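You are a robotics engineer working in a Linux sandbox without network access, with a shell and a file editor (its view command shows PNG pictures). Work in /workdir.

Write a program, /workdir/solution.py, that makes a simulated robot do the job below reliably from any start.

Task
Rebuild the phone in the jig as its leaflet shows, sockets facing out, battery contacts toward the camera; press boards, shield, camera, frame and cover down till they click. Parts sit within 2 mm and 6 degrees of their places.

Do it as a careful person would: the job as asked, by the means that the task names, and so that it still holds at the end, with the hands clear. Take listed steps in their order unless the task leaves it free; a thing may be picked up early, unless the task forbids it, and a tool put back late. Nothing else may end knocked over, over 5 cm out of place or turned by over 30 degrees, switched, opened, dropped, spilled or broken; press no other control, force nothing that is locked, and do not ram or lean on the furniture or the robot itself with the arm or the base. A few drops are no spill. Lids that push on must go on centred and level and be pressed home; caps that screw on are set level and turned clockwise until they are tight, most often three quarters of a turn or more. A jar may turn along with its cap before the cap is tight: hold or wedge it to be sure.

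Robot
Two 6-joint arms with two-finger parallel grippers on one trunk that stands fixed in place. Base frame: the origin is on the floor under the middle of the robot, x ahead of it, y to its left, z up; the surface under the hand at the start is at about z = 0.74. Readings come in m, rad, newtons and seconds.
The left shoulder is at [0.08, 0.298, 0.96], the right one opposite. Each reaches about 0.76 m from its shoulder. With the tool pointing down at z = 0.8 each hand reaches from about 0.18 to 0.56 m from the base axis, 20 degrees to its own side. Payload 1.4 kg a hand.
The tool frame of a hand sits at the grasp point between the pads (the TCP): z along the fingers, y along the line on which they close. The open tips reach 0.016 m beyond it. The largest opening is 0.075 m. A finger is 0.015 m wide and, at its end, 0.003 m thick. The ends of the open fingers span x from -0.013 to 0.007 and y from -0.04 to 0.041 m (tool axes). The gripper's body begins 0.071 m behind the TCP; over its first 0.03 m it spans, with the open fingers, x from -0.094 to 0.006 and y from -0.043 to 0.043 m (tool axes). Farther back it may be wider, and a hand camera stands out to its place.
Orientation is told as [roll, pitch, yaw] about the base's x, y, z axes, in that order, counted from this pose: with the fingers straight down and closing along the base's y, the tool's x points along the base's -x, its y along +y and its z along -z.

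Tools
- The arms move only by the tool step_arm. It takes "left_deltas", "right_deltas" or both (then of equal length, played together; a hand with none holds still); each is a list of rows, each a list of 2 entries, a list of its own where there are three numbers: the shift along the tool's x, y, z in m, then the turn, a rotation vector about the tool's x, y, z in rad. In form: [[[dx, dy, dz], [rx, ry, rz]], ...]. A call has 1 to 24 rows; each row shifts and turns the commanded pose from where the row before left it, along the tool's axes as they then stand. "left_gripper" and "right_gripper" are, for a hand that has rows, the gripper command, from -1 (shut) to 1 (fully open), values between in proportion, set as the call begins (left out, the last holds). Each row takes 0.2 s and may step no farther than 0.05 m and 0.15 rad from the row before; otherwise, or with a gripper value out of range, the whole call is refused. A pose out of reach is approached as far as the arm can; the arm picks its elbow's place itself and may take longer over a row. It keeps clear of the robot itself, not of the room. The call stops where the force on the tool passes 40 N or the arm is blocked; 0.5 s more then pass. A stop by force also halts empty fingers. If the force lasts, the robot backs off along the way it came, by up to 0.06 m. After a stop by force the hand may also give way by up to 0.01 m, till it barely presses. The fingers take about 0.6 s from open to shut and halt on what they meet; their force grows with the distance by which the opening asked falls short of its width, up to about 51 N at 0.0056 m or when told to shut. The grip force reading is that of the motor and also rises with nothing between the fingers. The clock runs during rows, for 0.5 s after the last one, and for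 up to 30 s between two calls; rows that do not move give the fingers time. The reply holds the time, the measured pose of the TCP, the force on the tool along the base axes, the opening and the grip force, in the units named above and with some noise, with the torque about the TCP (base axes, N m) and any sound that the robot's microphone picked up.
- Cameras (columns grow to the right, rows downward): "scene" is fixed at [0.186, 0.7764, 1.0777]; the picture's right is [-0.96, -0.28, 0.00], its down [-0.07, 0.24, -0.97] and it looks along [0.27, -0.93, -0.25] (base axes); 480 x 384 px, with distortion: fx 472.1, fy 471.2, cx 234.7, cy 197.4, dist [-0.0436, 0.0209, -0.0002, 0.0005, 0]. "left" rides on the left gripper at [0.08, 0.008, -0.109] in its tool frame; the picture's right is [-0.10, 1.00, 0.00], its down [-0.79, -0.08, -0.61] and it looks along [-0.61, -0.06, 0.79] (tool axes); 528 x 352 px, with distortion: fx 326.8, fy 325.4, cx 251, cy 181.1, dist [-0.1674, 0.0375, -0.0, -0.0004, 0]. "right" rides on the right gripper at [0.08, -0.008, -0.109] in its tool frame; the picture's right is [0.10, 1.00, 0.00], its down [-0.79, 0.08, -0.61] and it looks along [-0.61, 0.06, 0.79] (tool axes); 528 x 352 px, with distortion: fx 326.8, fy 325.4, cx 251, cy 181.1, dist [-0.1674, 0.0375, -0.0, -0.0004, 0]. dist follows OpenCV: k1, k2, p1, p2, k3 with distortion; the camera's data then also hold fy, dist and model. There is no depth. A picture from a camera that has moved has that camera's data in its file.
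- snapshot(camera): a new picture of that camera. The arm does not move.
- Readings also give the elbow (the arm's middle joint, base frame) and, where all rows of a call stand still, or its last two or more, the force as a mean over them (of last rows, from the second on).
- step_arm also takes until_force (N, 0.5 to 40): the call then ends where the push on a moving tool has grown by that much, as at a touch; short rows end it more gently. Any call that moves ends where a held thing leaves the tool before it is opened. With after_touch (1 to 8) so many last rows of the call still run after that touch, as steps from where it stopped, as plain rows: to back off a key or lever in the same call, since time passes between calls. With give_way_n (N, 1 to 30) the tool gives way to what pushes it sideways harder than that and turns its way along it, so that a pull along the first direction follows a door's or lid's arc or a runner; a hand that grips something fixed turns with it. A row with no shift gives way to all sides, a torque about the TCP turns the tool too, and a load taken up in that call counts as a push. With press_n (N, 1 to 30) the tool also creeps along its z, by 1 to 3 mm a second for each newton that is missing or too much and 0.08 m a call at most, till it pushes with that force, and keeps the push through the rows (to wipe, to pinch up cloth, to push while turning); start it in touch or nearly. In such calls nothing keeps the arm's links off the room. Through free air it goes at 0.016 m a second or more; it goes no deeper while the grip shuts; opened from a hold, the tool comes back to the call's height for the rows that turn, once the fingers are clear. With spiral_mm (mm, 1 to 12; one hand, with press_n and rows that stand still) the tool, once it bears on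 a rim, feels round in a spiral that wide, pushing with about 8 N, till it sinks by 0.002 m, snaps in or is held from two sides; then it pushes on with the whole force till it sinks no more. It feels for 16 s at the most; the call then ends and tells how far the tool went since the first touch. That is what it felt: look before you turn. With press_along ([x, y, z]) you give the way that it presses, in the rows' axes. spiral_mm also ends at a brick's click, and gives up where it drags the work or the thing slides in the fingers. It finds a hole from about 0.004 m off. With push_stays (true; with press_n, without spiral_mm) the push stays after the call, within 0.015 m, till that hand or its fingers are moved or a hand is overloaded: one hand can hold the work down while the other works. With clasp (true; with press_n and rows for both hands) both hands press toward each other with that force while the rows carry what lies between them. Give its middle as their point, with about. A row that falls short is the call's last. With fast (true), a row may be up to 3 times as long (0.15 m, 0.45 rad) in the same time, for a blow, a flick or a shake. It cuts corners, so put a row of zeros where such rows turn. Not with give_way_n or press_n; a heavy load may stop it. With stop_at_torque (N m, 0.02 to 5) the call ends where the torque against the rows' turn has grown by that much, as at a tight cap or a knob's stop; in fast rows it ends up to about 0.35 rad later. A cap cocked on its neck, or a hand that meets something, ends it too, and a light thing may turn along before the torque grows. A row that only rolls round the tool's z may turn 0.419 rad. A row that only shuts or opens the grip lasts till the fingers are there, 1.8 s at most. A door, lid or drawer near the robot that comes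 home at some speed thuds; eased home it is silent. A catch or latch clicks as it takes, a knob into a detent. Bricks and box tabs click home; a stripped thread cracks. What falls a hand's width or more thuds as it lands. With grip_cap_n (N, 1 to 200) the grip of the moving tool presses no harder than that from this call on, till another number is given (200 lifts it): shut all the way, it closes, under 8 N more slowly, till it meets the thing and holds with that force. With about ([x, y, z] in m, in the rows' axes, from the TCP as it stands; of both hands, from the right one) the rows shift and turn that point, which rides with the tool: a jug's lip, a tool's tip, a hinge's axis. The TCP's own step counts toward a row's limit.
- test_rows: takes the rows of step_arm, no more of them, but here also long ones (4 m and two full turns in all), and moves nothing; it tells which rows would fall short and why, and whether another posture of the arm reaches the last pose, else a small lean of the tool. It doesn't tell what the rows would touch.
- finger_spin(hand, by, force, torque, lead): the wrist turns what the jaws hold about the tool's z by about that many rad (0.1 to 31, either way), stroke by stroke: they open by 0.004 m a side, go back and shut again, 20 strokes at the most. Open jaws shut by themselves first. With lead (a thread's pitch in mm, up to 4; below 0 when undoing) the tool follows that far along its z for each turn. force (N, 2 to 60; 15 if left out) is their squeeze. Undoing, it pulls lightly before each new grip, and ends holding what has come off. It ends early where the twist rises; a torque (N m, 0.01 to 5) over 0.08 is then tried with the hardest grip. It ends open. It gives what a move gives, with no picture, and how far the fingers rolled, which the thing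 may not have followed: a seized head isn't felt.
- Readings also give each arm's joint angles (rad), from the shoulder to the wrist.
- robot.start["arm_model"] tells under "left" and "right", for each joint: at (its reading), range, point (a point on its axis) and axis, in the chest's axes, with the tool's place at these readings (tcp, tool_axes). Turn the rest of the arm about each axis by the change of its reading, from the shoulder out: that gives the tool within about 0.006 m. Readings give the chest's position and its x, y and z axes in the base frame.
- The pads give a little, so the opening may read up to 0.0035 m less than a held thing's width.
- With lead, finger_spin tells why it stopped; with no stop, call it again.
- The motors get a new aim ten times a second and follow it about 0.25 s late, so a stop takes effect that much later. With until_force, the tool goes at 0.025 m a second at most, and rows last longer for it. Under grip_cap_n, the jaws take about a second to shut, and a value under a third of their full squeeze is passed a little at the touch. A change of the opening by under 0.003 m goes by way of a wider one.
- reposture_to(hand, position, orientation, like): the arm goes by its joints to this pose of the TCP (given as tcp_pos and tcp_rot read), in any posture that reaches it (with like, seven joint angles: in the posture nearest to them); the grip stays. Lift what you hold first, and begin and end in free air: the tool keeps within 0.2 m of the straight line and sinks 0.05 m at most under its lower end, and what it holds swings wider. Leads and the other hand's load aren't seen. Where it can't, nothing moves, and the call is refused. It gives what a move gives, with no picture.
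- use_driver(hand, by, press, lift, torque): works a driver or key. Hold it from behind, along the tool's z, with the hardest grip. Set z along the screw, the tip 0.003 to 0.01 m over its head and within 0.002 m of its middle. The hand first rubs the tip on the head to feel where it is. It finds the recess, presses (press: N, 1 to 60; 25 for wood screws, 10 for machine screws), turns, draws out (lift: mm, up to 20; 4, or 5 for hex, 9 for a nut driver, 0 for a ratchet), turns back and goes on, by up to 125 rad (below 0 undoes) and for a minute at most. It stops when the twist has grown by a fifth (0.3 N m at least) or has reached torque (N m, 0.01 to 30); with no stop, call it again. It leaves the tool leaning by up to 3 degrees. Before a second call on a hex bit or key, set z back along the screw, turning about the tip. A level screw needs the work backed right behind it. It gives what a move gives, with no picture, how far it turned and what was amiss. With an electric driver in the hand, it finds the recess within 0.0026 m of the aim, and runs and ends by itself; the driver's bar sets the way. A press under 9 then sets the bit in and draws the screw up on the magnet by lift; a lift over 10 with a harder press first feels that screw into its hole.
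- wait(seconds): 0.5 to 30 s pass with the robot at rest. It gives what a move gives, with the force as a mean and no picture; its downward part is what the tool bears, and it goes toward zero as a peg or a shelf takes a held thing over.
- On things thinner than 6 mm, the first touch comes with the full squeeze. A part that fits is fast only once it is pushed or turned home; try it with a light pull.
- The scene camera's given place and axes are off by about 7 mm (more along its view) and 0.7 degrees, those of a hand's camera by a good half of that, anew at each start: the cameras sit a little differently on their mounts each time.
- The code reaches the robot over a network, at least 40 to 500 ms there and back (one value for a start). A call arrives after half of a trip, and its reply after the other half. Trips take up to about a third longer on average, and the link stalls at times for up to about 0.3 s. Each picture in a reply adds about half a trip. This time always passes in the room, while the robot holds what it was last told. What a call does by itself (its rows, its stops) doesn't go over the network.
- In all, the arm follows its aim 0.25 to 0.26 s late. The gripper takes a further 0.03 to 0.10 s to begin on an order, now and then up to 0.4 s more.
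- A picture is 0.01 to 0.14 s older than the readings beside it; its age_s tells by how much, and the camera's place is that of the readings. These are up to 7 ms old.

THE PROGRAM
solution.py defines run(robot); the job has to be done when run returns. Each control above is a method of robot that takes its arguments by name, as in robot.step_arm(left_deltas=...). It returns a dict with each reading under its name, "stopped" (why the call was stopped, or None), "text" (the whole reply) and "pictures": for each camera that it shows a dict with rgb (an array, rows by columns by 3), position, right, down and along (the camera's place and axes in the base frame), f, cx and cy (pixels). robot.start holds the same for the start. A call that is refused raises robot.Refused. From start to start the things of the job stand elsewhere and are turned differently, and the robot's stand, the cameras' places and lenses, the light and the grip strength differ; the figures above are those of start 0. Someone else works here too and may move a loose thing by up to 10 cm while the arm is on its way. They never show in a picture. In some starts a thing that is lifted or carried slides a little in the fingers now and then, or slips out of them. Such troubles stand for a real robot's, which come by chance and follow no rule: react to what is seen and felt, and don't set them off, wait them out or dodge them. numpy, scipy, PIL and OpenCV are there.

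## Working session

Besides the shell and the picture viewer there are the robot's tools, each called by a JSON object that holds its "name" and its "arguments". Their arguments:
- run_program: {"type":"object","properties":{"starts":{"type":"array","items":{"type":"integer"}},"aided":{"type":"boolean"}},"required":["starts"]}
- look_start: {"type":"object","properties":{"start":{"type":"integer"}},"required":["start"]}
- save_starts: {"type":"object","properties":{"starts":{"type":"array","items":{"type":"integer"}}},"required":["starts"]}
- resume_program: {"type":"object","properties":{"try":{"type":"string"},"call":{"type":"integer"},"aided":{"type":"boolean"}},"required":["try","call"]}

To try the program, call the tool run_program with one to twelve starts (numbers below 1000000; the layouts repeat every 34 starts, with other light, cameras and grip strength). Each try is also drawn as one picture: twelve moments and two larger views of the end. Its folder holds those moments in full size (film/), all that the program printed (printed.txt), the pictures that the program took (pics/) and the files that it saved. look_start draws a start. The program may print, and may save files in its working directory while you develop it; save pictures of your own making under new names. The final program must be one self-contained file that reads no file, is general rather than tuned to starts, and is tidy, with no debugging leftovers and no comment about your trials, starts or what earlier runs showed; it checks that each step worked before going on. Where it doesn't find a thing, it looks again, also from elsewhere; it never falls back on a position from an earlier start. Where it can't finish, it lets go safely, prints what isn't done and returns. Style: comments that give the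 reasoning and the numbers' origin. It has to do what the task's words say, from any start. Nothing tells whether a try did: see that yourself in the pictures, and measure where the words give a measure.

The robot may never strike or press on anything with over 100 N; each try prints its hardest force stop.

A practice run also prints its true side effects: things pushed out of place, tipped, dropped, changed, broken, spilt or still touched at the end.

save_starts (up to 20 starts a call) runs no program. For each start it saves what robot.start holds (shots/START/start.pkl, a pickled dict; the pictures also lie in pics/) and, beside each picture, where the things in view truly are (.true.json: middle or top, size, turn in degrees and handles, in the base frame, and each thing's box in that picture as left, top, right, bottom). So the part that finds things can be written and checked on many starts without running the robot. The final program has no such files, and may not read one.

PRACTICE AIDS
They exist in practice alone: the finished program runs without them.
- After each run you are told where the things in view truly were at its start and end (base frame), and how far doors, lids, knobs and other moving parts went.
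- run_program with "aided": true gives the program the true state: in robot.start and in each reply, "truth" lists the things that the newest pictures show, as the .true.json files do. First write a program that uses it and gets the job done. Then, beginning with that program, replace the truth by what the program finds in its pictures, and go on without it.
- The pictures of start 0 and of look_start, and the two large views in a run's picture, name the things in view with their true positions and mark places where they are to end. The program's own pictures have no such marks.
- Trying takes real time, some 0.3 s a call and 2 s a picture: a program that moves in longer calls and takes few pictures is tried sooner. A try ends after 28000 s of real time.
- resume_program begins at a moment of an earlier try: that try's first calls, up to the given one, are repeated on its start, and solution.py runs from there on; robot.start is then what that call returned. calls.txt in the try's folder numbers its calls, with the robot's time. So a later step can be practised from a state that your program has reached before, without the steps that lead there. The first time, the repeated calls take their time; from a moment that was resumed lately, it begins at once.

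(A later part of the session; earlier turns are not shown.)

```bash
cd /workdir; cat src/e_bench.py
```

```text
# ---------------------------------------------------------------------------------------------
# The bench: what stands where.

REACH = (250, 775, -525, 525)       # the stretch of the table in which the arms can work


class Part(Thing):
    """A part of the phone, and how it is handled.

    home:   where it lies on its board
    seat:   where it belongs, on the chassis
    hold:   x and y of the middle of what the fingers take it by
    widths: its width there along x and along y; None where the fingers have no room
    tips:   the least and the most height of the fingertips over its underside
    rim:    the height, over its seat, of the wall that it goes into or over
    press:  where it is pressed till it clicks; None if it only lies in its pocket
    """

    def __init__(self, name, solids, home, seat, widths, tips, rim, hold=(0, 0), press=None):
        super().__init__(name, solids)
        self.home, self.seat, self.widths, self.tips = home, pose(seat), widths, tips
        self.rim, self.hold, self.press = rim, hold, press
        self.half = np.abs(self.corners[:, :2]).max(0)
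        # A lid is hooked over the phone's far end and then shut, so it is steered by its far edge; the others by their middle.
        self.lid = self.half[1] > 50
        self.lead = pose([0, self.half[1] * self.lid, 0])
        self.round = name == "buzzer"
        self.alike = {"buzzer": 1, "camera": 90, "shield": 180, "speaker": 180}.get(name, 360)     # degrees after which it looks the same
        self.site, self.clicked = None, False
        self.misses = 0         # how many times running the jaws have shut on nothing where it was seen
        self.mistaken = []      # places where something else was taken for it
        self.former = None      # its pose in the hand before it was last seen to slide

    def entry(self, height, beyond=0.0):
        """Its pose on the way in, from its seat. A lid may lie beyond that, and has its near end up by 0.1 rad."""
        return pose([0, beyond * self.lid, height]) @ self.lead @ pose(axes=turn([-0.1 * self.lid, 0, 0])) @ inverse(self.lead)


class Site:
    """The jig or a board, standing level on the mat, with the things that go with it."""

    def __init__(self, base, foot, layout):
        self.base, self.foot, self.layout = base, foot, layout
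        self.parts = list(layout)
        self.fix = None

    @property
    def things(self):
        return [self.base] + self.parts

    def receive(self, part):
        part.site, part.carried = self, False
        self.parts.append(part)

    def give_up(self, part):
        part.site = None
        self.parts.remove(part)


def make_parts():
    """In the leaflet's order."""
    return [
        Part("logic board", logic_shape(), pose((-46, 39.5, 14.15)), (0.05, 8.8, 4.95), (15.8, 13.9), (0.3, 2.1), 0.3, (13, 14.85), (0, 14.85, 0.75)),
        Part("shield", shield_shape(), pose((34, 56, 12)), (-11, 23.6, 5.45), (20.3, 16.3), (0.9, 2.1), 1.9, press=(0, 0, 2.65)),
        Part("camera", camera_shape(), pose((-8, -14, 13.95)), (0.05, 46.1, 3.2), (11.8, 11.8), (1.7, 3.3), 1.7, press=(0, 0, 7.1)),
        Part("buzzer", buzzer_shape(), pose((40, -14, 13.9)), (17.15, 46.7, 3.6), (10.7, 10.7), (0.3, 1.9), 1.3),
        Part("earphone socket", earphone_shape(), pose((-56, -14, 14)), (-17.55, 46.45, 3.1), (8.8, 13.8), (1.3, 3), 1.8),
        Part("port board", port_shape(), pose((-42, -60, 14.05)), (-10.45, -47.95, 3.5), (8.6, 12), (1, 2.5), 1.5, (0.5, 0), (0.5, 0, 3.95)),
        Part("speaker", speaker_shape(), pose((22, -60, 13.9)), (14.05, -48, 3.2), (16.8, 12.1), (1.3, 3), 1.9),
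        Part("frame", frame_shape(), pose((-46, 27, 11.25)), (0.1, -0.1, 2.2), (59.1, None), (-1.2, 2), 2.6, (0, -28), (0, 14, 7.7)),
        Part("battery", battery_shape(), pose((0, -76, 13.85), yaw=90), (-4.4, -15.7, 3.5), (39.4, 45.6), (2.3, 3.9), 6.4),
        Part("cover", cover_shape(), pose((46, 25, 11.8)), (0.1, -0.1, 6.25), (58.8, None), (0.6, 2.6), 3.6, (0, -28), (0, 0, 4.85)),
    ]


class Bench:
    AT_REST = spread((0.7, 0.7, 0.05), (0.1, 0.1, 1.5))     # a part on its post, or the chassis in the jig
    WANDER = spread((0.15, 0.15, 0.01), (0.02, 0.02, 0.2))  # added for each picture, as their errors are alike
    NUDGED = spread((4, 4, 0.5), (1, 1, 8))
    SLID = spread((0.2, 1, 2.5), (8, 0.5, 0.5))     # x is the line on which the fingers close
    WANDER_IN_HAND = spread(0.08, 0.05)

    def __init__(self, robot):
        self.sounds = []
        self.arms = [Arm(robot, side, self.sounds) for side in ("left", "right")]
        self.built = {}         # the parts in the phone, with their poses on the chassis
        self.parts = make_parts()
        self.chassis = Thing("chassis", chassis_shape())
        self.jig = Site(Thing("jig", jig_shape()), TABLE + 24, {self.chassis: np.eye(4)})
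        self.boards = [Site(Thing("white board", white_board_shape()), TABLE, {part: part.home for part in self.parts[:7]}),
                       Site(Thing("grey board", grey_board_shape()), TABLE, {part: part.home for part in self.parts[7:]})]
        self.sites = [self.jig] + self.boards
        for site in self.sites:
            for thing in site.parts:
                thing.site = site

    def build_in(self, part):
        """A part that has clicked sits within 0.3 mm of its seat, which is closer than it can be measured."""
        self.jig.give_up(part)
        offset = to_twist(inverse(self.chassis.pose @ part.seat) @ part.pose)
        self.built[part] = part.seat @ from_twist(offset * (0 if part.clicked else 0.7))
        self.rebuild()

    def single_out(self, part):
        part.pose = self.chassis.pose @ self.built.pop(part)
        self.jig.receive(part)
        self.rebuild()

    def rebuild(self):
        """What is in the phone moves with the chassis, so it is seen as one thing with it."""
        self.chassis.reshape(chassis_shape() + [solid.placed(at) for part, at in self.built.items() for solid in part.solids])

    def park(self, arm):
        side = 1 if arm.side == "left" else -1
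        tool = pose([230, 340 * side, 1000], tool_axes(0, 0))
        if np.linalg.norm(arm.tool[:3, 3] - tool[:3, 3]) > 60:
            arm.travel(tool)

    def take_turn(self, arm):
        for other in self.arms:
            if other is not arm:
                self.park(other)

    def overlook(self, arm, point, distance=270, heading=0, least_tilt=0):
        """Takes the camera to where it has that point in the part of its picture that the fingers leave free."""
        self.take_turn(arm)
        ray = np.array([0, -0.25, 1]) / np.hypot(0.25, 1)
        for tilt in range(least_tilt, 46, 5):
            tool = pose(axes=tool_axes(heading, tilt))
            camera = tool @ arm.mount
            sight = camera[:3, :3] @ ray
            tool[:3, 3] = point - camera[:3, 3] - sight * max(distance, (point[2] - camera[2, 3] - CRUISE) / sight[2])
            if arm.linkage.reaches(tool):
                arm.travel(tool, None if arm.held else 75)
                return True
        return False

    def seek(self, arm, site, picture):
        """Looks for a site all over a picture; gives the view that fits, or None."""
        camera = picture.pose
        hiding = [thing for thing in (arm.fingers, arm.held) if thing]
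        known = site.fix is not None
        offsets = {thing: inverse(site.base.pose) @ thing.pose if known else site.layout[thing] for thing in site.parts}
        offsets[site.base] = np.eye(4)
        solids = [solid.placed(offsets[thing]) for thing in site.things for solid in thing.solids]

        def matches(limits, yaws, count):
            plan = Plan(picture, camera, [(thing, thing.pose) for thing in hiding], limits, TABLE + 12, 3.5)
            return plan.matches(solids, site.foot, yaws, 175, count=count)

        places = matches(REACH, range(0, 360, 10), 4)
        if known:
            places += matches(span(150, 150, *site.base.pose[:2, 3]), yaw_of(site.base.pose) + np.array([-8, 0, 8]), 1)
        best = None
        for at in places:
            copies = [copy.copy(thing) for thing in site.things]
            for thing, twin in zip(site.things, copies):
                twin.pose, twin.spread = at @ offsets[thing], self.AT_REST * (thing is not site.base)
            # The match has fixed the direction to the site. Its distance and slant are as poor as the readings.
            ray, camera_spread = at[:3, 3] - camera[:3, 3], spread(4, (2.5, 2.5, 4))
            camera_spread[:3, :3] += 0.04 ** 2 * np.outer(ray, ray)
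            view = best_view(picture, camera, at[:3, 3], camera_spread, copies, hiding, restarts=1)
            if best is None or view.merit > best.merit:
                best = view
        # Wrong matches come to a merit of about 0, an emptied board to 50. A first fix is to rest on more than that.
        if best is None or best.merit < (35 if known else 100) or best.support(*best.traced) < (0.5 if known else 0.55):
            return None
        return best

    def sight(self, arm, site, picture):
        """Finds a site anew, and fixes its pose if it had none or has been moved."""
        view = self.seek(arm, site, picture)
        if view is None:
            return False
        seen_from = inverse(view.poses[0]) @ view.camera
        if site.fix is not None:
            camera, camera_spread = arm.camera(site, 1)
            miss = twist_between(camera @ inverse(arm.mount), site.base.pose @ seen_from @ inverse(arm.mount))
            if miss @ np.linalg.solve(camera_spread + spread(2, 0.5), miss) > 30:
                site.fix = None
        if site.fix is None:
            site.fix, site.base.pose = object(), view.poses[0]
            believed = arm.camera(site, 1)[0] @ inverse(seen_from)
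            site.base.pose = pose([*believed[:2, 3], site.foot], yaw=yaw_of(believed))
        for thing, twin, at in zip(site.parts, view.traced[1:], view.poses[1:]):
            thing.pose, thing.spread = site.base.pose @ inverse(view.poses[0]) @ at, self.AT_REST
        true_tool = site.base.pose @ seen_from @ inverse(arm.mount)
        arm.error.learn(arm.joints, site, twist_between(arm.tool, true_tool), spread(1.5, 0.4))
        return True

    def survey(self):
        """Sweeps the mat within reach, each arm its own half, till the jig and both boards are found."""
        left, right = self.arms
        for arm, x, y in [(left, 520, 150), (right, 540, -150), (left, 580, 0), (right, 520, -300), (left, 500, 300),
                          (right, 620, 30), (left, 420, 100), (right, 420, -100), (left, 650, 200), (right, 650, -200)]:
            if all(site.fix for site in self.sites):
                return
            if self.overlook(arm, np.array([x, y, TABLE]), 360):
                picture = arm.picture()
                for site in self.sites:
                    if site.fix is None:
                        self.sight(arm, site, picture)
        missing = [site.base.name for site in self.sites if site.fix is None]
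        if missing:
            raise Trouble("not found: " + ", ".join(missing))

    def acquaint(self, arm, site):
        """An arm that has not seen a site yet is off by too much for the edges alone."""
        if not any(sample["fix"] is site.fix for sample in arm.error.samples):
            self.resight(arm, site)

    def resight(self, arm, site):
        for distance, heading in ((290, 0), (380, 0), (320, 30), (320, -30)):
            if self.overlook(arm, site.base.pose[:3, 3], distance, heading) and self.sight(arm, site, arm.picture()):
                return
        raise Trouble(f"the {site.base.name} is not to be seen")

    @staticmethod
    def slide(arm, at_tips):
        """Carries a spread from the fingertips, with x across them and z upright, to the held part."""
        hand = inverse(arm.held.pose) @ arm.fingers.pose
        carry = adjoint(pose(apply(hand, TIP), yaw=np.degrees(np.arctan2(hand[1, 1], hand[0, 1]))))
        return carry @ at_tips @ carry.T

    def look(self, arm, site):
        """Takes a picture and brings the camera's pose and those of the things in it up to date."""
        picture = arm.picture()
        carried = [thing for thing in (arm.fingers, arm.held) if thing]
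        for thing in site.parts:
            thing.spread = thing.spread + self.WANDER
        for thing in carried:
            thing.spread = thing.spread + self.WANDER_IN_HAND
        camera, camera_spread = arm.camera(site, 1)
        unsure = np.trace(camera_spread[:3, :3]) > 3 ** 2
        view = best_view(picture, camera, arm.tool[:3, 3], 2 * camera_spread, site.things + carried, good=0.55, restarts=5 * unsure)
        held = arm.held
        # An edge behind a held part can feign a slide, so its former pose is heard again in each picture.
        if held and held.former is not None and view.anew(held, held.former, held.spread).merit > view.merit_of(held):
            held.pose, held.former = held.former, None
            view = View(picture, camera, arm.tool[:3, 3], 2 * camera_spread, view.traced, guess=view.unknowns)
        for index, part in enumerate(view.traced):
            if isinstance(part, Part) and view.sought[index] > 10 and (part.carried or view.support(part) < 0.3):
                wider = part.spread + (self.slide(arm, self.SLID) if part.carried else self.NUDGED)
                second = view.anew(part, part.pose, wider, 2)
                # If the part has not moved, the wider spread alone gains up to about 2 and 0.04 for each point.
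                if second.merit > view.merit_of(part) + 2.5 + 0.05 * second.sought[0] and second.support(*second.traced) > 0.4:
                    guess = view.unknowns.copy()
                    part.former, part.spread, guess[1 + index] = part.pose, wider, second.unknowns[1]
                    view = View(picture, camera, arm.tool[:3, 3], 2 * camera_spread, view.traced, guess=guess)
        # A right fit finds 0.35 to 0.8 of the edges, a wrong one up to 0.35. Less will do if it is close to what was expected.
        view.trusted = view.support(*site.things) > (0.3 if np.sum(view.unknowns[0] ** 2) < 6 else 0.42)
        if view.trusted:
            arm.error.learn(arm.joints, site, twist_between(arm.tool, view.camera @ inverse(arm.mount)), 0.5 * view.spread_of(),
                            arm.pushing)
            carried += site.parts
        for thing in carried:
            if view.support(thing) > 0.3:
                thing.pose, thing.spread = view.pose_of(thing), view.spread_of(thing)
        return view

    def weigh(self, part, views, guess, guess_spread):
        """Fits a part in the phone to several views, from a guess of its pose on the chassis. Gives merit, pose and spread."""
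        merit = 0
        for view in views:
            chassis = view.pose_of(self.chassis)
            fit = view.anew(part, chassis @ guess, guess_spread)
            merit, guess, guess_spread = merit + fit.merit, inverse(chassis) @ fit.poses[0], fit.spread_of(*fit.traced) + self.WANDER
        return merit, guess, guess_spread

    def nearest_site(self, point):
        return min(self.sites, key=lambda site: np.linalg.norm(site.base.pose[:2, 3] - point[:2]))

    def spot(self, arm, part, view, target):
        """Seeks a part round a point, lying on whatever is there. Gives its pose, or None."""
        picture, camera, last = view.picture, view.camera, part.pose
        others = [thing for site in self.sites for thing in site.things if thing is not part]
        placed = [(thing, inverse(camera) @ thing.pose) for thing in others]
        hiding = [(arm.fingers, arm.fingers.pose)] + [(thing, at) for thing, at in placed if isinstance(thing, Part)]
        plan = Plan(picture, camera, hiding, span(105, 105, *target[:2]), TABLE + 6 + part.height, max(0.7, part.half.max() / 16))
        # Metal may look darker than it is, which comes to the same as a brighter ground.
        grounds = MAT_COLOUR, (165, 165, 162), (250, 250, 245), (70, 72, 75)
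        guesses = [board.base.pose @ part.home for board in self.boards if part in board.layout]
        for at in (at for ground in grounds for at in plan.matches(part.solids, TABLE + 6, range(0, 360, 15), 70, ground, 5)):
            # It rests on the highest thing that lies behind it in the picture, or else on the mat.
            points = apply(inverse(camera) @ at, part.corners[::3] * [0.6, 0.6, 0] + [*(0.4 * np.array(part.hold)), 0])
            behind = apply(camera, points * (cast(points[:, :2] / points[:, 2:], placed)[0] / points[:, 2])[:, None])
            foot = max(TABLE, np.percentile(behind[:, 2], 85))
            ray = raised(at, part.height)[:3, 3] - camera[:3, 3]
            top = camera[:3, 3] + ray * (foot + part.height - camera[2, 3]) / ray[2]
            guesses += [pose([*top[:2], foot], yaw=yaw) for yaw in (yaw_of(at), yaw_of(last))]

        fits = []
        for at in guesses:
            # Of the turns that look alike, the one nearest to its last is the likeliest.
            twin = copy.copy(part)
            twin.pose = pose(at[:3, 3], yaw=yaw_of(at) + part.alike * np.round((yaw_of(last) - yaw_of(at)) / part.alike))
            twin.spread = spread((2, 2, 1.5), (4, 4, 8))
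            fit = View(picture, camera, at[:3, 3], spread(0, 0), [twin], others + [arm.fingers])
            apart = np.linalg.norm([at[:2, 3] - place[:2, 3] for place in [last] + part.mistaken], axis=1)
            doubt = apart[0] / 30 + 8 * np.sum(apart[1:] < 6)
            if fit.support(twin) > 0.4 and fit.merit > doubt + 2:
                twin.pose, twin.spread = fit.poses[0], fit.spread_of(twin)
                fits.append((fit.merit - doubt, doubt, twin))

        # Edges that the known things explain as well speak for nothing, so what counts is the whole picture's gain.
        def merit(things):
            return View(picture, camera, target, spread(0, 0), others + things, [arm.fingers]).merit

        bare = merit([])
        gains = [(merit([twin]) - bare - doubt, twin.pose) for _, doubt, twin in sorted(fits, key=lambda fit: -fit[0])[:8]]
        gain, at = max(gains, key=lambda pair: pair[0], default=(0, None))
        return at if gain > 2 else None

    def search(self, part):
        """Looks for a part round the place where it was last, from ever farther around."""
        around = [(0, 0, 0), (0, 0, 30), (0, 0, -30), (-80, 0, 0), (0, 100, 0), (0, -100, 0), (80, 0, 0),
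                  (-90, 130, 0), (-90, -130, 0), (70, 170, 0), (70, -170, 0), (-180, 0, 0), (0, 0, 15)]
        for x, y, heading in around:
            target = np.r_[part.pose[:2, 3] + [x, y], TABLE + 6]
            site = self.nearest_site(target)
            for arm in sorted(self.arms, key=lambda arm: np.linalg.norm(arm.linkage.points[0] - target)):
                self.acquaint(arm, site)
                if self.overlook(arm, target, 170 + part.half.max(), heading, 0 if x or y else 20):
                    at = self.spot(arm, part, self.look(arm, site), target)
                    if at is not None:
                        part.pose, part.spread = at, spread((1.5, 1.5, 1), (2, 2, 8))
                        return self.nearest_site(part.pose[:3, 3]).receive(part)
                    break
        raise Trouble(f"the {part.name} is not to be found")
```

```bash
cd /workdir; head -c 29000 src/f_job.py
```

```text
# ---------------------------------------------------------------------------------------------
# The job.

class Grasp:
    """Which arm takes a part, and how: the hand's pose in the part's axes."""

    def __init__(self, arm, part, heading, tilt):
        self.arm, self.part, self.heading = arm, part, heading
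        self.width = part.widths[heading // 90 % 2]
        self.squeeze = 3.0      # mm by which the opening asked falls short of that, at 9 N a mm
        self.hand = pose(axes=tool_axes(90 + heading, tilt))
        self.tip = np.r_[part.hold, np.mean(part.tips)]
        if part.round:
            # It touches the pads along one upright line, and is squeezed out once the top of that leaves them.
            # So the fingers' corner is put where that point lies equally far inside both of its edges.
            # Half of the squeeze leaves a quarter of the energy with which it would then be shot away.
            self.tip[1], self.squeeze = (part.height - self.tip[2]) * np.tan(np.radians(tilt - 45)), 1.5
        self.hand[:3, 3] = self.tip - self.hand[:3, :3] @ TIP


def levelled(at):
    return pose(at[:3, 3], yaw=yaw_of(at))


class Job:
    IN_JIG = spread((0.9, 0.9, 0.15), (0.2, 0.15, 0.6))     # the phone has 1.3 mm of play there
    BEYOND = 3.5        # mm by which a lid starts beyond the phone, where the round corners leave it room sideways
    FIRM = 3.5          # N upward at which something bears the hand; the joints' friction alone reads up to 2.5

    def __init__(self, robot):
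        self.bench = Bench(robot)
        self.jig, self.chassis = self.bench.jig, self.bench.chassis
        self.buzzer = next(part for part in self.bench.parts if part.round)
        self.grasp = None       # the last one taken
        self.unseen = 0         # in how many pictures running the held part has not been made out
        self.popped = 0         # how many parts have popped out and not clicked in again
        self.tampings = 2       # how often the buzzer may still be levelled

    # Places

    def seat(self, part):
        return self.chassis.pose @ part.seat

    def offset(self, part):
        """A part's pose from its seat."""
        return inverse(self.seat(part)) @ (self.grasp.arm.camera(self.jig)[0] @ part.pose if part.carried else part.pose)

    def miss(self, part, goal):
        """The twist (mm and degrees) that the part's lead lacks of a pose given from the seat."""
        return DEGREES * twist_between(self.offset(part) @ part.lead, goal @ part.lead)

    def tips_on(self, part):
        """Where the fingertips are on the held part."""
        return apply(inverse(part.pose) @ self.grasp.arm.fingers.pose, TIP)

    # Taking a part

    def plan(self, part, goals, site, headings):
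        """The best grasp that reaches a part where it lies and at those goals, or None.

        An upright hand sees best and a bent elbow moves most finely. Past a tilt of 50 degrees
        the hand's camera would come down on the table.
        """
        options = []
        for arm, heading in itertools.product(self.bench.arms, headings):
            for tilt in range(20, 51, 5) if part.widths[heading // 90 % 2] else []:
                grasp, elbow = Grasp(arm, part, heading, tilt), 1.0
                for at, where in [(levelled(part.pose), part.site)] + [(goal, site) for goal in goals]:
                    tool = arm.tool_for(at @ grasp.hand, where)
                    if not arm.linkage.reaches(tool):
                        break
                    elbow = min(elbow, arm.linkage.solve(tool)[0][2])
                else:
                    options.append((tilt + abs(heading) / 10 + 40 * (1 - elbow) + 150 * max(0, 0.78 - elbow), grasp))
        return min(options, key=lambda option: option[0])[1] if options else None

    def fetch(self, part):
        """Takes a part so that it can go into the phone; failing that, first lays it down better turned."""
        seat = self.seat(part)
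        headings = (0, -90, 90) if part.name == "battery" else (0,)
        goals = [seat, seat @ part.entry(0)]
        errand = [self.seat(self.buzzer)] if part.name == "earphone socket" else []
        grasp = self.plan(part, goals + errand, self.jig, headings) or self.plan(part, goals, self.jig, headings)
        if grasp:
            return self.pick(grasp)
        board, place = self.resting_place(part)
        for angle in sorted(range(-150, 151, 30), key=abs):
            goal = pose(place[:3, 3], yaw=yaw_of(seat) + angle)
            grasp = self.plan(part, [goal], board, (0, -90, 90, 180))
            if grasp:
                self.pick(grasp)
                return self.set_down(part, goal @ grasp.hand, board)
        raise Trouble(f"the {part.name} is out of reach")

    def resting_place(self, part):
        """A large part has its posts. A small one is safer on the free patch amid the white board."""
        board = next(board for board in self.bench.boards if part in board.layout)
        return board, board.base.pose @ (part.home if part.half.max() > 15 else pose((10, 20, 5.6)))

    def look_at(self, arm, part):
        """Looks at a part that is to be taken. If it is not where it was, it counts as lost."""
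        site, fix = part.site, part.site.fix
        for _ in range(2):
            view = self.bench.look(arm, site)
            if view.trusted and view.support(part) > 0.33:
                return
        if not view.trusted:
            self.bench.resight(arm, site)
            if site.fix is not fix:
                raise Trouble(f"the {site.base.name} has been moved")
        self.lose(part)

    @staticmethod
    def lose(part):
        part.site.give_up(part)
        part.mistaken.append(part.pose)
        raise Trouble(f"the {part.name} is not where it was")

    def pick(self, grasp):
        bench, arm, part, site = self.bench, grasp.arm, grasp.part, grasp.part.site
        self.grasp, self.unseen = grasp, 0
        bench.take_turn(arm)
        bench.acquaint(arm, site)
        # In the phone, and round the logic board's can, the fingers have only 2.5 mm a side.
        gap = grasp.width + (4 if site is self.jig and part.half.max() < 15 else 4.5 if part.hold[0] > 5 else 8)
        low, high = part.tips
        wide = grasp.width > 30
        window = np.array([1, 3 if wide else 0.85 if part.round else 1.1 if part.half.max() < 8 else 1.6, 0.35 * (high - low), 1.5, 0.6 if wide else 1.2, 1.5])

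        def target(height):
            return arm.tool_for(raised(levelled(part.pose) @ grasp.hand, height), site)

        def tips():
            return levelled(part.pose) @ pose(grasp.tip, yaw=grasp.heading)

        def tips_within(margin):
            return (np.abs(apply(inverse(tips()) @ arm.hand(site), TIP)) < window[:3] * margin).all()

        arm.travel(target(45), gap)
        self.look_at(arm, part)
        arm.shift(target(13))
        arm.creep(target(7), tips(), (1.5, 2, 2, 2, 2, 2))
        self.look_at(arm, part)
        for _ in range(8):
            arm.creep(target(0), tips(), window)
            self.look_at(arm, part)
            if tips_within([1.6, 1.3, 1.3]):
                break
        else:
            raise Trouble(f"the fingers do not come to rest at the {part.name}")
        arm.grip(grasp.width - grasp.squeeze)
        # Closing may slide the part; in the phone it may also right it.
        part.spread = spread((1, 1, 0.5), (4, 4, 3)) if site is self.jig else spread((1, 1, 0.12), (1, 1, 2))
        bench.look(arm, site)
        part.misses = 0 if self.holds() else part.misses + 1
        if part.misses or not tips_within([2, 2, 1.6]):
            # From down here the camera cannot tell how far it has been pushed, so the next try starts from above.
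            arm.grip(gap)
            part.spread = part.spread + spread((2, 2, 0.1), (1, 1, 4))
            if part.misses > 1:
                self.lose(part)
            raise Trouble(f"no good hold of the {part.name}")
        site.give_up(part)
        part.pose, part.former, part.carried, arm.held = inverse(arm.camera(site)[0]) @ part.pose, None, True, part
        part.spread = part.spread + spread(0.15, 0.7)
        arm.lift()

    def holds(self):
        """On a part the pads give by about a third of the squeeze; on nothing the jaws come to the opening asked."""
        return -0.75 * self.grasp.squeeze < self.grasp.arm.gap - self.grasp.width < 1.5

    def let_go(self, part, site):
        """Ends the push first, as fingertips that bear on a board drag it out of its catches when they open."""
        arm = self.grasp.arm
        part.pose, arm.held = arm.camera(site)[0] @ part.pose, None
        part.spread = spread((1, 1, 0.7), (4, 4, 3))
        site.receive(part)
        arm.relax()
        # By less than 3 mm the jaws would go by way of a wider opening, for which there is no room between the parts.
        arm.grip(self.grasp.width + (3.5 if self.grasp.width < 30 else 6))
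        arm.lift()

    def set_down(self, part, hand, board):
        """Lays the held part down, with the hand turned as in that pose."""
        arm, bench = self.grasp.arm, self.bench
        place = self.resting_place(part)[1]

        def target(height):
            at = hand @ inverse(arm.fingers.pose) @ part.pose
            lowest = min(apply(at, part.corners)[:, 2].min(), apply(hand, TIP)[2])
            return arm.tool_for(pose([*(place[:2, 3] - at[:2, 3]), place[2, 3] - lowest + height]) @ hand, board)

        bench.acquaint(arm, board)
        arm.travel(target(45))
        bench.look(arm, board)
        arm.shift(target(13))
        for height in (6, 0.5):
            arm.creep(target(height), place, (1.5, 1.5, 1, 2, 2, 2))
            bench.look(arm, board)
        self.let_go(part, board)
        part.pose = pose([*part.pose[:2, 3], place[2, 3]], yaw=yaw_of(part.pose))
        part.spread = spread((2, 2, 0.1), (0.5, 0.5, 5))

    def lay_aside(self, part):
        """It is laid as it is to go into the phone, but a long part rather as its posts stand."""
        arm, (board, place) = self.grasp.arm, self.resting_place(part)
        hands = [at @ self.grasp.hand for at in (pose(place[:3, 3], yaw=yaw_of(self.seat(part))), place)]
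        hands = [hand for hand in hands if arm.linkage.reaches(arm.tool_for(hand, board))] or hands[:1]
        self.set_down(part, hands[-1 if part.half.max() > 25 else 0], board)

    # Putting it in

    def jolt(self):
        """When touched, the phone may shift in the jig; it is never far from its middle."""
        if self.grasp.part.name == "frame":
            return      # the little that the frame leaves in view of the chassis would only mislead
        chassis, base = self.chassis, self.jig.base.pose
        chassis.pose = base @ from_twist(0.85 * to_twist(inverse(base) @ chassis.pose))
        chassis.spread = 0.72 * chassis.spread + 0.28 * self.IN_JIG

    def look_in(self, arm):
        part = arm.held
        if arm.pushing:
            self.jolt()
        if arm.pushing and part:
            # What is pushed on may swivel between the pads.
            part.spread = part.spread + self.bench.slide(arm, spread(0, (1.5, 0, 0)))
        view = self.bench.look(arm, self.jig)
        if part and not self.holds():
            raise Trouble(f"the {part.name} has left the fingers")
        self.unseen = self.unseen + 1 if part and view.support(part) < 0.25 else 0

    def clicked(self, part):
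        """Whether the part in work has snapped in. Which part a pop comes from is not to be heard, so pops are counted."""
        while self.bench.sounds:
            sound = self.bench.sounds.pop(0)
            if sound == "snap" and part.press and not part.clicked:
                part.clicked = True
            else:
                self.popped = max(0, self.popped + (sound == "pop") - (sound == "snap"))
        return part.clicked

    @staticmethod
    def window(part):
        """How closely a part is steered: the pockets' bevelled rims take it in from about 0.6 mm off."""
        return np.r_[0.6, 0.9 if part.lid else 0.6, 1.5, 1.2, np.minimum(1.5, np.degrees(0.4 / part.half))]

    def hover(self, arm, part):
        """Brings the part to 3 mm over the rim. Gives False if it has slid too far in the fingers."""
        def target(height):
            hand = self.seat(part) @ part.entry(height, self.BEYOND) @ inverse(part.pose) @ arm.fingers.pose
            return arm.tool_for(hand, self.jig)

        def well_held():
            slid = DEGREES * to_twist(inverse(part.pose) @ arm.fingers.pose @ inverse(self.grasp.hand))
            return (self.tips_on(part)[2] > part.tips[0] - 1 and np.abs(slid[3:]).max() < 12 and self.unseen < 3
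                    and lean_of(target(0) @ pose(axes=DOWN)) < 58 and arm.linkage.reaches(pose([-12, 0, 0]) @ target(0)))

        self.bench.acquaint(arm, self.jig)
        if not well_held():
            return False
        arm.travel(target(45))
        self.look_in(arm)
        if not well_held():
            return False
        arm.shift(target(part.rim + 14))
        arm.creep(target(part.rim + 8), self.seat(part) @ part.lead, (1.5, 2, 2, 2, 2, 2))
        self.look_in(arm)
        window = self.window(part) * [1.3, 1.6, 1.3, 1, 1, 1]
        for _ in range(5):
            if not well_held():
                return False
            arm.creep(target(part.rim + 2.5), self.seat(part) @ part.lead, window)
            self.look_in(arm)
            if self.clicked(part) or (np.abs(self.miss(part, part.entry(part.rim + 2.5, self.BEYOND))) < 1.5 * window).all():
                return True
        raise Trouble(f"the {part.name} does not come to rest over its place")

    def steer(self, arm, part, goal, steps, firm=FIRM, low=-np.inf, shutting=False):
        """Steers the held part toward a pose, or till it is that low, and looks.

        It goes down only by about 1 mm a step, and only till something bears it.
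        """
        arm.pushing = True
        window = self.window(part) * [0.6, 0.6, 0.3, 0.7, 1, 1]
        lead = pose([*part.hold, 0]) if shutting else part.lead
        for _ in range(steps):
            miss, borne = DEGREES * twist_between(self.offset(part) @ lead, goal @ lead), arm.force[2]
            miss[3] *= not shutting
            # A reading below 0 tells that the joints' friction has to be turned round first, at about 0.3 N a mm.
            miss[2] = np.clip(miss[2], 1.5 * min(borne, 0) - 1.3, 0)
            if borne > firm:
                miss[2:5] = [borne > firm + 2, 0, 0]
            if self.clicked(part) or (np.abs(miss) < window).all():
                break
            arm.step(miss, self.seat(part) @ lead, window)
            if self.offset(part)[2, 3] < low and arm.force[2] < firm:
                break
        if not self.clicked(part):
            self.look_in(arm)

    def rub_in(self, arm, part):
        """Rubs the level part over the rim till it has sunk into its pocket, or as far as the fingers let it.

        The camera looks along y and judges that worst. So a part that stays on the rim is swept to and fro that way.
        """
        aims, swept = [1.3, -1.3, 2.6, -2.6, 0, 0], 0
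        aim = stays = 0
        for turns in range(16):
            x, y, z = self.offset(part)[:3, 3]
            aside = max(abs(x), abs(y) - swept)
            sunk = max(0.45, 0.4 * part.rim, 1.07 * part.rim - self.tips_on(part)[2] + 0.3)
            if self.clicked(part) or z < sunk and aside < 0.6 + 0.3 * (part.rim - z) + 0.03 * turns:
                return
            if aside > 5:
                break
            arrived = max(abs(x), abs(y - aim)) < 0.8
            stays += arrived and arm.force[2] > self.FIRM
            if swept or stays > 2:
                if not aims:
                    return
                aim = aims.pop(0)
                swept = max(swept, abs(aim))
            depth = 1.5 if arrived or swept else 0.4
            self.steer(arm, part, pose([0, aim, min(z, part.rim) - depth]), 5, self.FIRM + 0.2 * min(turns, 8), sunk - 0.2)
        raise Trouble(f"the {part.name} does not go in")

    def hook_on(self, arm, part):
        """Lowers a lid's far wall behind the phone and draws it back, so that the round corners centre it. Then shuts it."""
        self.steer(arm, part, part.entry(part.rim - 2, self.BEYOND), 14)
        for turns in range(7):
            x, y, z = -self.miss(part, np.eye(4))[:3]
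            low = z < part.rim - 0.6
            if self.clicked(part) or y < 0.7 and abs(x) < 0.55 + 0.1 * turns and (low or turns > 2):
                break
            if y < -2.5 or abs(x) > 4 or turns == 6:
                raise Trouble(f"the {part.name} does not go on")
            # A wall that is not yet below the rim would pass over it, so it is only brought near.
            self.steer(arm, part, part.entry(part.rim - 2, -1.6 if low else 0.8), 6, self.FIRM + 0.4 * turns)
        # The hand does not turn for this: with its far edge borne, the lid swivels between the pads.
        # A third of the grip lets it do so easily; the full one would lever that edge down on the camera and pop it.
        arm.ease(9)
        for height in (4, 0.5, -1):
            self.steer(arm, part, pose([0, -0.7, height]), 7, shutting=True)       # drawn back a little, to keep the far wall in touch

    def push(self, arm, sideways, down):
        arm.bear(self.chassis.pose[:3, :3] @ [*sideways, -down])

    def tamp(self, arm, part, under):
        """Presses on another part with the level underside of the held one. Gives False if that has slid in the fingers."""
        seat, rim = part.seat, part.rim
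        part.seat, part.rim = raised(under.seat, under.height), 0.7
        try:
            if not self.hover(arm, part):
                return False
            # Once in touch it is not steered any more, as rubbing would tip the other part.
            self.steer(arm, part, np.eye(4), 8, low=0.8)
            for force in (1.5, 3, 4.5, 6):
                if arm.force[2] < self.FIRM + 1:
                    self.push(arm, (0, 0), force)
            arm.lift()
            return True
        finally:
            part.seat, part.rim = seat, rim

    def level_buzzer(self, arm, part):
        """The buzzer's ring is tapered, and holds it at whatever slant the opening fingers leave it: up to 8 degrees."""
        buzzer = self.buzzer
        while self.tampings:
            self.tampings -= 1
            if not self.tamp(arm, part, buzzer):
                return
            self.bench.single_out(buzzer)
            try:
                if self.inspect(arm, buzzer):
                    self.report(buzzer)
                    if lean_of(self.offset(buzzer)) < 3:
                        self.tampings = 0
            finally:
                self.bench.build_in(buzzer)

    def insert(self, part):
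        arm = self.grasp.arm
        if part.name == "earphone socket":
            self.level_buzzer(arm, part)
        if not self.hover(arm, part):
            return self.lay_aside(part)
        (self.hook_on if part.lid else self.rub_in)(arm, part)
        # It is pressed while the fingers still keep it from turning.
        for force in (1.5, 3, 5, 8):
            if part.press and not self.clicked(part):
                self.push(arm, (0, 0), force)
        self.let_go(part, self.jig)
        self.check(arm, part)

    # Checking and mending

    def inspect(self, arm, part):
        """Measures a part in the phone from two sides; from one alone, farther and higher look alike. Gives whether it is there."""
        self.jolt()
        self.jolt()
        part.pose, part.spread = self.seat(part), spread((1, 1, 0.7), (4, 4, 3))
        point, views = self.seat(part)[:3, 3], []
        inward = -35 if arm.side == "left" else 35
        for distance, heading in ((150, 0), (150, inward), (200, inward / 2), (200, -inward / 2)):
            if len(views) < 2 and self.bench.overlook(arm, point, distance + part.half[1], heading):
                view = self.bench.look(arm, self.jig)
                views += [view] * int(view.support(self.jig.base, self.chassis) > 0.42 and view.support(part) > 0.3)
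        if self.clicked(part) and not self.popped:
            return True
        if not views:
            return False

        # With one side on the rim a part's top is off by only 2 or 3 px, so each way of lying is tried by itself.
        seat = inverse(self.chassis.pose) @ self.seat(part)
        rocks = part.round      # the buzzer does, about its middle, by 0.115 rad, till its edge meets the floor
        merit, at, at_spread = self.bench.weigh(part, views, seat, spread((0.5, 0.5, 0.15), (1, 1, 2)))
        fits = [(merit + 3, at, at_spread)]       # the best of eight wrong guesses gains up to 3 by chance
        if not rocks or np.linalg.norm(self.offset(part)[:3, 3]) > 1:
            fits.append(self.bench.weigh(part, views, inverse(self.chassis.pose) @ part.pose, spread(0.3, 1)))
        for angle in np.radians(range(0, 360, 45)):
            way = np.array([np.cos(angle), np.sin(angle), 0])
            slope = 0.115 if rocks else part.rim / (2 * np.hypot(*(way[:2] * part.half)))
            guess = seat @ pose((way + [0, 0, part.rim / 2]) * (not rocks), turn(slope * np.cross(way, [0, 0, 1])))
            fits.append(self.bench.weigh(part, views, guess, spread((0.4, 0.4, 0.2), 0.7) if rocks else spread((0.7, 0.7, 0.2), (2, 2, 5))))
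        _, at, part.spread = max(fits, key=lambda fit: fit[0])
        part.pose = self.chassis.pose @ at
        return True

    def check(self, arm, part):
        if not self.inspect(arm, part):
            self.jig.give_up(part)
            raise Trouble(f"the {part.name} is not in its place")

    def within(self, part, shift, height):
        """The task allows 2 mm and 6 degrees; a quarter of that is left for the error of measuring."""
        miss = DEGREES * to_twist(self.offset(part))
        lean = min(4, np.degrees(1.2 / part.half.max()) + 0.5) * height
        turned = abs(miss[5])
        if part.round:      # the buzzer is levelled afterwards
            lean, turned = 9 * height, 0
        return np.hypot(*miss[:2]) < shift + part.lid and miss[2] < height and np.hypot(*miss[3:5]) < lean and turned < 4.5 * height

    def touch(self, part, aside=(0, 0)):
        """Sets the shut fingertips on a part in the phone. Gives the arm."""
        at = self.chassis.pose @ self.bench.built[part] if part in self.bench.built else part.pose
        point = apply(at, part.press or (*aside, part.height))
        for tilt, arm in itertools.product(range(20, 51, 5), self.bench.arms):
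            hand = pose(axes=tool_axes(90 + yaw_of(self.chassis.pose), tilt))
            hand[:3, 3] = point - hand[:3, :3] @ TIP
            if arm.linkage.reaches(pose([15, 0, 0]) @ arm.tool_for(hand, self.jig)):
                break
        else:
            raise Trouble(f"the {part.name} is out of reach")
        self.bench.take_turn(arm)
        self.bench.acquaint(arm, self.jig)
        arm.travel(arm.tool_for(raised(hand, 45), self.jig), 0)
        self.look_in(arm)
        arm.shift(arm.tool_for(raised(hand, 13), self.jig))
        for height, window in ((6, 1.5), (2.5, 1), (0.6, 1)):
            arm.creep(arm.tool_for(raised(hand, height), self.jig), pose(point), (window, window, window, 3, 3, 3))
            if height > 1:
                self.look_in(arm)
        return arm

    def nudge(self, part):
        """Rubs a part toward its seat with the fingertips, and presses it down; a loose one on its higher side."""
        away = self.offset(part)
        arm = self.touch(part, 0.45 * part.half * away[2, :2] / max(np.linalg.norm(away[2, :2]), 0.05))
        way = -(away[:2, 3] - part.height * away[:2, 2])
        way /= max(np.linalg.norm(way), 0.5)
        steps = [(0, 2.5), (1.5, 2.5), (2.5, 3), (3, 3.5), (0, 4.5)] + [(0, force) for force in (6, 9, 13) if part.press]
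        for sideways, force in steps:
            if not self.clicked(part):
                self.push(arm, sideways * way, force)
        arm.lift()
        self.check(arm, part)

    def refasten(self, part):
        """After a pop, presses the parts that can be reached till as many have clicked again: the neighbours first, then all in order."""
        fastened = [other for other in self.bench.built if other.press]
        lids = [other for other in fastened if other.lid]
        if lids:
            fastened = [other for other in fastened if other.seat[2, 3] + other.height > lids[-1].seat[2, 3] + lids[-1].height - 0.1]
        neighbours = [other for other in fastened if np.linalg.norm(other.seat[:2, 3] - part.seat[:2, 3]) < 30]
        for other in neighbours + fastened:
            if self.popped:
                print(f"Something has popped; pressing the {other.name} again.")
                arm = self.touch(other)
                for force in (3, 5, 8, 11):
                    self.clicked(other)
                    if self.popped:
                        self.push(arm, (0, 0), force)
                arm.lift()
                self.clicked(other)

    def recover(self, part):
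        """Gets the hands clear after a step has failed. A part that has left the fingers counts as lost."""
        for arm in self.bench.arms:
            if arm.held and not self.holds():
                part.pose, part.carried, arm.held = arm.camera(self.jig)[0] @ part.pose, False, None
            if arm.held and self.clicked(part):
                self.let_go(part, self.jig)
            elif arm.tool[2, 3] < CRUISE - 20:
                arm.lift()

    def done(self, part):
        """A part clicks only in its place, so a click counts for more than a measurement."""
        if part.press:
            return self.clicked(part) and self.within(part, 3, 2.5)
        return self.within(part, 1.5, 1)

    def report(self, part):
        miss = DEGREES * to_twist(self.offset(part))
        angle = np.linalg.norm(miss[3:5] if part.round else miss[3:])
        print(f"The {part.name} {'has clicked in' if part.clicked else 'lies'} {np.linalg.norm(miss[:3]):.1f} mm and {angle:.1f} degrees off its place.")

    def install(self, part):
        """Works on a part till it is seen in its place, and has clicked if it is to."""
        nudged = failed = False
        for _ in range(24):
            try:
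                if failed:
                    failed = False
                    self.recover(part)
                elif part in self.bench.built:
                    return self.refasten(part)
                elif part.carried:
                    nudged = False
                    self.insert(part)
                elif part.site is None:
                    self.bench.search(part)
                elif part.site is not self.jig:
                    self.fetch(part)
                elif self.done(part):
                    if part.name == "frame":
                        self.chassis.pose = levelled(part.pose) @ inverse(part.seat)
                    self.report(part)
                    self.bench.build_in(part)
                elif part.clicked and self.popped:
                    part.clicked, self.popped = False, self.popped - 1
                elif self.within(part, 3, 3.5) and not part.clicked and not nudged:
                    nudged = True
                    self.nudge(part)
                else:
                    self.fetch(part)
            except Trouble as trouble:
                print(trouble)
                failed = True
        raise Trouble(f"the {part.name} does not get into its place")

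    def withdraw(self):
        """Lays down what is still held, and takes both hands away."""
        for arm in self.bench.arms:
            try:
                if arm.held:
                    self.lay_aside(arm.held)
                self.bench.park(arm)
            except Trouble as trouble:
                print(trouble)


def run(robot):
    job = Job(robot)
    try:
        job.bench.survey()
        for part in job.bench.parts:
            job.install(part)
    except Trouble as trouble:
        print(trouble)
    job.withdraw()
    missing = [part.name for part in job.bench.parts if part not in job.bench.built]
    if missing:
        print("Not in the phone: " + ", ".join(missing))
    if job.popped:
        print("A part has popped and has not clicked in again.")
    if not missing and not job.popped:
        print("The phone is rebuilt.")
```

```bash
cd /workdir; tail -c +29001 src/f_job.py; cat devh.py; cat mk.sh sh.sh build.sh
```

```text
"""development harness"""
import sys,time,pickle,os,traceback; sys.path.insert(0,'/workdir')
os.environ['OMP_NUM_THREADS']='1'
import numpy as np, cv2
import prog as S
from prog import *
np.set_printoptions(precision=2,suppress=True,linewidth=200)
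MAXFAIL=6; MAXSEARCH=2
SKIP=('stopped in','t:','left_','right_','chest','left joints','right joints')
NAMES={'logic board':'teal logic board','shield':'silver shield cover','camera':'square camera module','buzzer':'round gold buzzer motor','earphone socket':'blue earphone socket','speaker':'black ringer speaker','port board':'green port board','frame':'white middle frame','battery':'slim black battery','cover':'red back cover'}
def tr(R,part):
    t=R.truth.get(NAMES[part.name]); c=R.truth.get('stripped grey chassis')
    if t and c:
        d=1000*(np.array(t['centre'])-c['centre']); print(f"   TRUTH[{t['n']}]",part.name,'xy',np.round([-d[1]-part.seat[0,3],d[0]-part.seat[1,3]],1),'yaw',t['yaw']-c['yaw'],'tilt',t['tilt'],t['foot_top_z'],'chassis',c['centre'],c['yaw'])
class Rob:
    def __init__(s,robot,start=None,n=0): s.robot=robot; s.start=start or robot.start; s.Refused=robot.Refused; s.n=n; s.truth={}; s.t=0; s.t0=time.time()
    def __getstate__(s): return {}
    def __getattr__(s,name):
        if name.startswith('__'): raise AttributeError(name)
        def f(**kw):
            r=getattr(s.robot,name)(**kw); s.n+=1; s.t=r.get('t',s.t)
            for t in r.get('truth',[]) or []: s.truth[t['name']]=dict(t,n=s.n)
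            if name=='snapshot':
                if 'heard' in r.get('text',''): print(f'   [{s.n}] snapshot',re.findall('heard.*',r['text']))
            else:
                ex=[l[:110] for l in r['text'].split('\n') if l.strip() and not l.startswith(SKIP)]
                if ex or r.get('stopped'): print(f'   [{s.n}] t={s.t}',r.get("stopped") or '',ex)
            return r
        return f
def gam(im,g=0.65): return (255*(np.clip(im,0,255)/255)**g).astype(np.uint8)[...,::-1].copy()
def zoom(view,centre=None,half=(70,50),scale=4,mode='pd'):
    P=view.picture
    if centre is None:
        f=[at for t,at in view.placed if t.name=='fingers'][0]; centre=apply(f,TIP+[0,0,3])
    elif isinstance(centre,str): centre=[at for t,at in view.placed if t.name.startswith(centre)][0][:3,3]
    c=P.project(np.array(centre,float)); hx,hy=half
    X,Y=np.meshgrid(np.arange(hx,-hx,-1/scale),np.arange(hy,-hy,-1/scale)); uv=np.stack([X,Y],-1)+c
    im=gam(P.sample(uv)); out=[]
    if 'p' in mode: out.append(im.copy())
    if 'd' in mode:
        E=Edges(P,view.placed,len(view.traced),3); d=im.copy()
        w,pl=agreement(E.place,E.worth,np.zeros(len(E.place)),1.0) if len(E.place) else ([],[])
        for u,ww,wt in zip(E.uv,w,E.weight):
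            a=(np.array(half)-(u-c))*scale
            cv2.circle(d,tuple((a*16).astype(int)),18,(0,255,0) if ww>0.2*wt else (0,0,255),-1,cv2.LINE_AA,4)
        out.append(d)
    if 'r' in mode: out.append(gam(cv2.GaussianBlur(cast(uv/P.f,view.placed)[1][...,:3].astype(np.float32),(0,0),0.5*scale)))
    return np.hstack(out)
def tw(T): return (to_twist(T)*DEGREES).round(1)
def instrument(R):
    os.makedirs('z',exist_ok=True)
    look0=S.Bench.look; sight0=S.Bench.sight; cr0=S.Arm.creep
    def look(self,arm,site,*a,**k):
        cam,sp=arm.camera(site,1); t0=time.process_time(); v=look0(self,arm,site,*a,**k); t0=time.process_time()-t0
        d=twist_between(cam@inverse(arm.mount),v.camera@inverse(arm.mount))*DEGREES
        print(f' look[{R.n}] {arm.side[0]} {t0:.1f}s q{v.support(*[t for t in v.traced if not t.carried]):.2f} d',d.round(1),' '.join(f'{t.name[:3]}{v.support(t):.2f}' for t,n in zip(v.traced,v.sought) if n>3))
        w=copy.copy(v); w.picture=copy.copy(v.picture); w.picture.rgb=v.picture.rgb.astype(np.uint8)
        pickle.dump(w,open(f'z/{R.n:03d}.pkl','wb'))
        return v
    def sight(self,arm,site,*a,**k):
        ok=sight0(self,arm,site,*a,**k); print(f' sight[{R.n}]',arm.side,site.base.name,ok,(site.base.pose[:3,3].round(),round(float(yaw_of(site.base.pose)),1)) if ok else ''); return ok
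    def creep(self,tool,frame,*a,**k):
        tr=[]; mv=self.move
        m=lambda: -to_twist(inverse(frame)@tool@inverse(self.tool)@frame)
        tr.append(m())
        def move(*aa,**kk): mv(*aa,**kk); tr.append(m())
        self.move=move
        try: cr0(self,tool,frame,*a,**k)
        finally: del self.move
        print(f'  creep[{R.n}]',' '.join('(%.1f %.1f %.1f)'%tuple(x[:3]) for x in tr),'rot',(57.3*m()[3:]).round(1))
    lift0=S.Arm.lift; relax0=S.Arm.relax
    def traced(f,tag):
        def g(self):
            tr=[]; had='move' in self.__dict__; mv=self.move; t0=apply(self.tool,TIP); F0=self.force[2]
            def move(*aa,**kk): mv(*aa,**kk); tr.append('(%.1f %.1f %.1f|%.1f)'%(*(apply(self.tool,TIP)-t0),self.force[2]))
            self.move=move
            try: f(self)
            finally:
                if had: self.move=mv
                else: del self.move
            if tr: print(f'  {tag}[{R.n}] F{F0}',' '.join(tr))
        return g
    S.Arm.lift=traced(lift0,'lift'); S.Arm.relax=traced(relax0,'relax')
    S.Arm.creep=creep; S.Bench.look=look; S.Bench.sight=sight
    steer0=Job.steer
    def steer(J,arm,p,goal,*a,**k):
        tr=[]; mv=arm.move
        m=lambda: '(%.1f %.1f %.1f|%.1f %.1f %.1f)'%(*(-J.miss(p,np.eye(4))[:3]),*(arm.force@J.chassis.pose[:3,:3]))
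        tr.append(m())
        def move(*aa,**kk): mv(*aa,**kk); tr.append(m())
        arm.move=move
        try: steer0(J,arm,p,goal,*a,**k)
        finally:
            del arm.move
            print(f'  steer[{R.n}]',' '.join(tr))
    Job.steer=steer
    weigh0=Bench.weigh
    def weigh(b,p,*a):
        r=weigh0(b,p,*a); print('  weigh %.1f'%r[0],tw(inverse(p.seat)@r[1])); return r
    Bench.weigh=weigh
    def wrap(name,after=None,before=None,cls=Job):
        f=getattr(cls,name)
        def g(self,*a,**k):
            if before: before(self,*a,**k)
            r=f(self,*a,**k)
            if after: after(self,*a,**k)
            return r
        setattr(cls,name,g)
    def st(tag):
        def f(J,arm,*a):
            p=arm.held
            ex=f'{np.round(a[0],1)} {a[1]}' if tag=='.push' else ''
            if p: print(f'{tag}[{R.n}]',ex,'edge',(-J.miss(p,np.eye(4))).round(1),'F',arm.force,'tips',J.tips_on(p).round(1),round(arm.gap,1))
            elif tag=='.push': print(f'.push[{R.n}]',ex,arm.force)
        return f
    wrap('look_in',st('.look')); wrap('push',st('.push')); wrap('hover',st('hover')); wrap('rub_in',st('rubbed')); wrap('hook_on',st('hooked'))
    wrap('pick',lambda J,g: print(f'picked[{R.n}] tip',(J.tips_on(g.part)-[*g.tip[:2],0]).round(1),'rot',tw(inverse(g.part.pose)@g.arm.fingers.pose@inverse(g.hand))[3:],round(g.arm.gap,1)),
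         lambda J,g: print(f'pick[{R.n}]',g.part.name,g.arm.side,g.heading,round(180-lean_of(g.hand))))
    wrap('inspect',lambda J,arm,p: (print(f'INSPECT[{R.n}]',p.name,tw(J.offset(p)),'sd',(np.sqrt(np.diag(p.spread))*DEGREES).round(1),J.clicked(p),J.popped),tr(R,p),tr(R,J.bench.parts[3]) if p.name!='buzzer' and J.bench.parts[3] in J.bench.built else 0))
    wrap('tamp',lambda J,arm,p,u: print(f'TAMPED[{R.n}]'),lambda J,arm,p,u: (print(f'TAMP[{R.n}]'),tr(R,u)))
    wrap('insert',None,lambda J,p: checkpoint(R,J,f'{R.n}'))
    wrap('install',None,lambda J,p: (print('=====',p.name),checkpoint(R,J,f'{R.n}')))
    fails=[0]
    def cnt(J,p):
        fails[0]+=1
        if fails[0]>MAXFAIL: raise RuntimeError('too many recoveries')
    wrap('recover',None,cnt)
    wrap('recover',None,lambda J,p: (print(f'RECOVER[{R.n}]',J.grasp and J.grasp.arm.gap),tr(R,p)))
    wrap('nudge',None,lambda J,p: print(f'NUDGE[{R.n}]'))
    wrap('touch',None,lambda J,p,*a: print(f'TOUCH[{R.n}]',p.name))
    wrap('set_down',None,lambda J,*a: print(f'SETDOWN[{R.n}]'))
    def cnt2(b,p):
        cnt2.n=getattr(cnt2,'n',0)+1
        if cnt2.n>MAXSEARCH: raise RuntimeError('too many searches')
    wrap('search',None,cnt2,Bench)
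    wrap('search',lambda b,p,*a: (print(f'FOUND[{R.n}]',tw(p.pose)),tr(R,p)),lambda b,p,*a: print(f'SEARCH[{R.n}]'),Bench)
def loadview(f):
    v=pickle.load(open(f,'rb')); v.picture.rgb=v.picture.rgb.astype(np.float32); return v
def checkpoint(R,obj,tag):
    pickle.dump((R.n,R.start,obj),open(f'ck_{tag}.pkl','wb')); print(f'.ck {tag} t={R.t} real={time.time()-R.t0:.0f}')
def restore(robot,f):
    n,start,J=pickle.load(open(f,'rb')); R=Rob(robot,start,n)
    for a in J.bench.arms: a.robot=R; a.linkage.range[2,0]=0.3; a.__dict__.setdefault('eased',False); a.__dict__.setdefault('pushing',False)
    J.__dict__.setdefault('unseen',0)
    if J.grasp: J.grasp.__dict__.setdefault('squeeze',3.0)
    for p,q in zip(J.bench.parts,make_parts()):
        p.__dict__.setdefault('alike',q.alike); p.__dict__.setdefault('mistaken',[]); p.__dict__.setdefault('former',None); p.__dict__.setdefault('misses',0); p.seat,p.rim,p.round,p.tips=q.seat,q.rim,q.round,q.tips
    return R,J
def main(robot,ck=None,which=range(10)):
    if ck: R,J=restore(robot,ck); instrument(R)
    else: R=Rob(robot); instrument(R); J=Job(R)
    try:
        if not ck: J.bench.survey()
        for i in which:
            if J.bench.parts[i] not in J.bench.built: J.install(J.bench.parts[i])
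        if len(which)==10: J.withdraw()
    except Exception: traceback.print_exc(file=sys.stdout)
    print(f'END calls {R.n} real {time.time()-R.t0:.0f}'); print('\n'*3000)
#!/bin/sh
cd /workdir; ./build.sh; python3 -c "import devh" && printf "import sys; sys.path.insert(0,'/workdir')\nimport devh\ndef run(robot): devh.main(robot,$1)\n" > solution.py; date
#!/bin/sh
grep -v '^$\|^ look\|^  creep\|^  steer\|^  lift\|^  relax\|^  weigh\|^\.\|^ sight' /workdir/runs/$1*/printed.txt -h | cut -c1-170
#!/bin/sh
cd /workdir; cat src/[a-z]_*.py > prog.py
```

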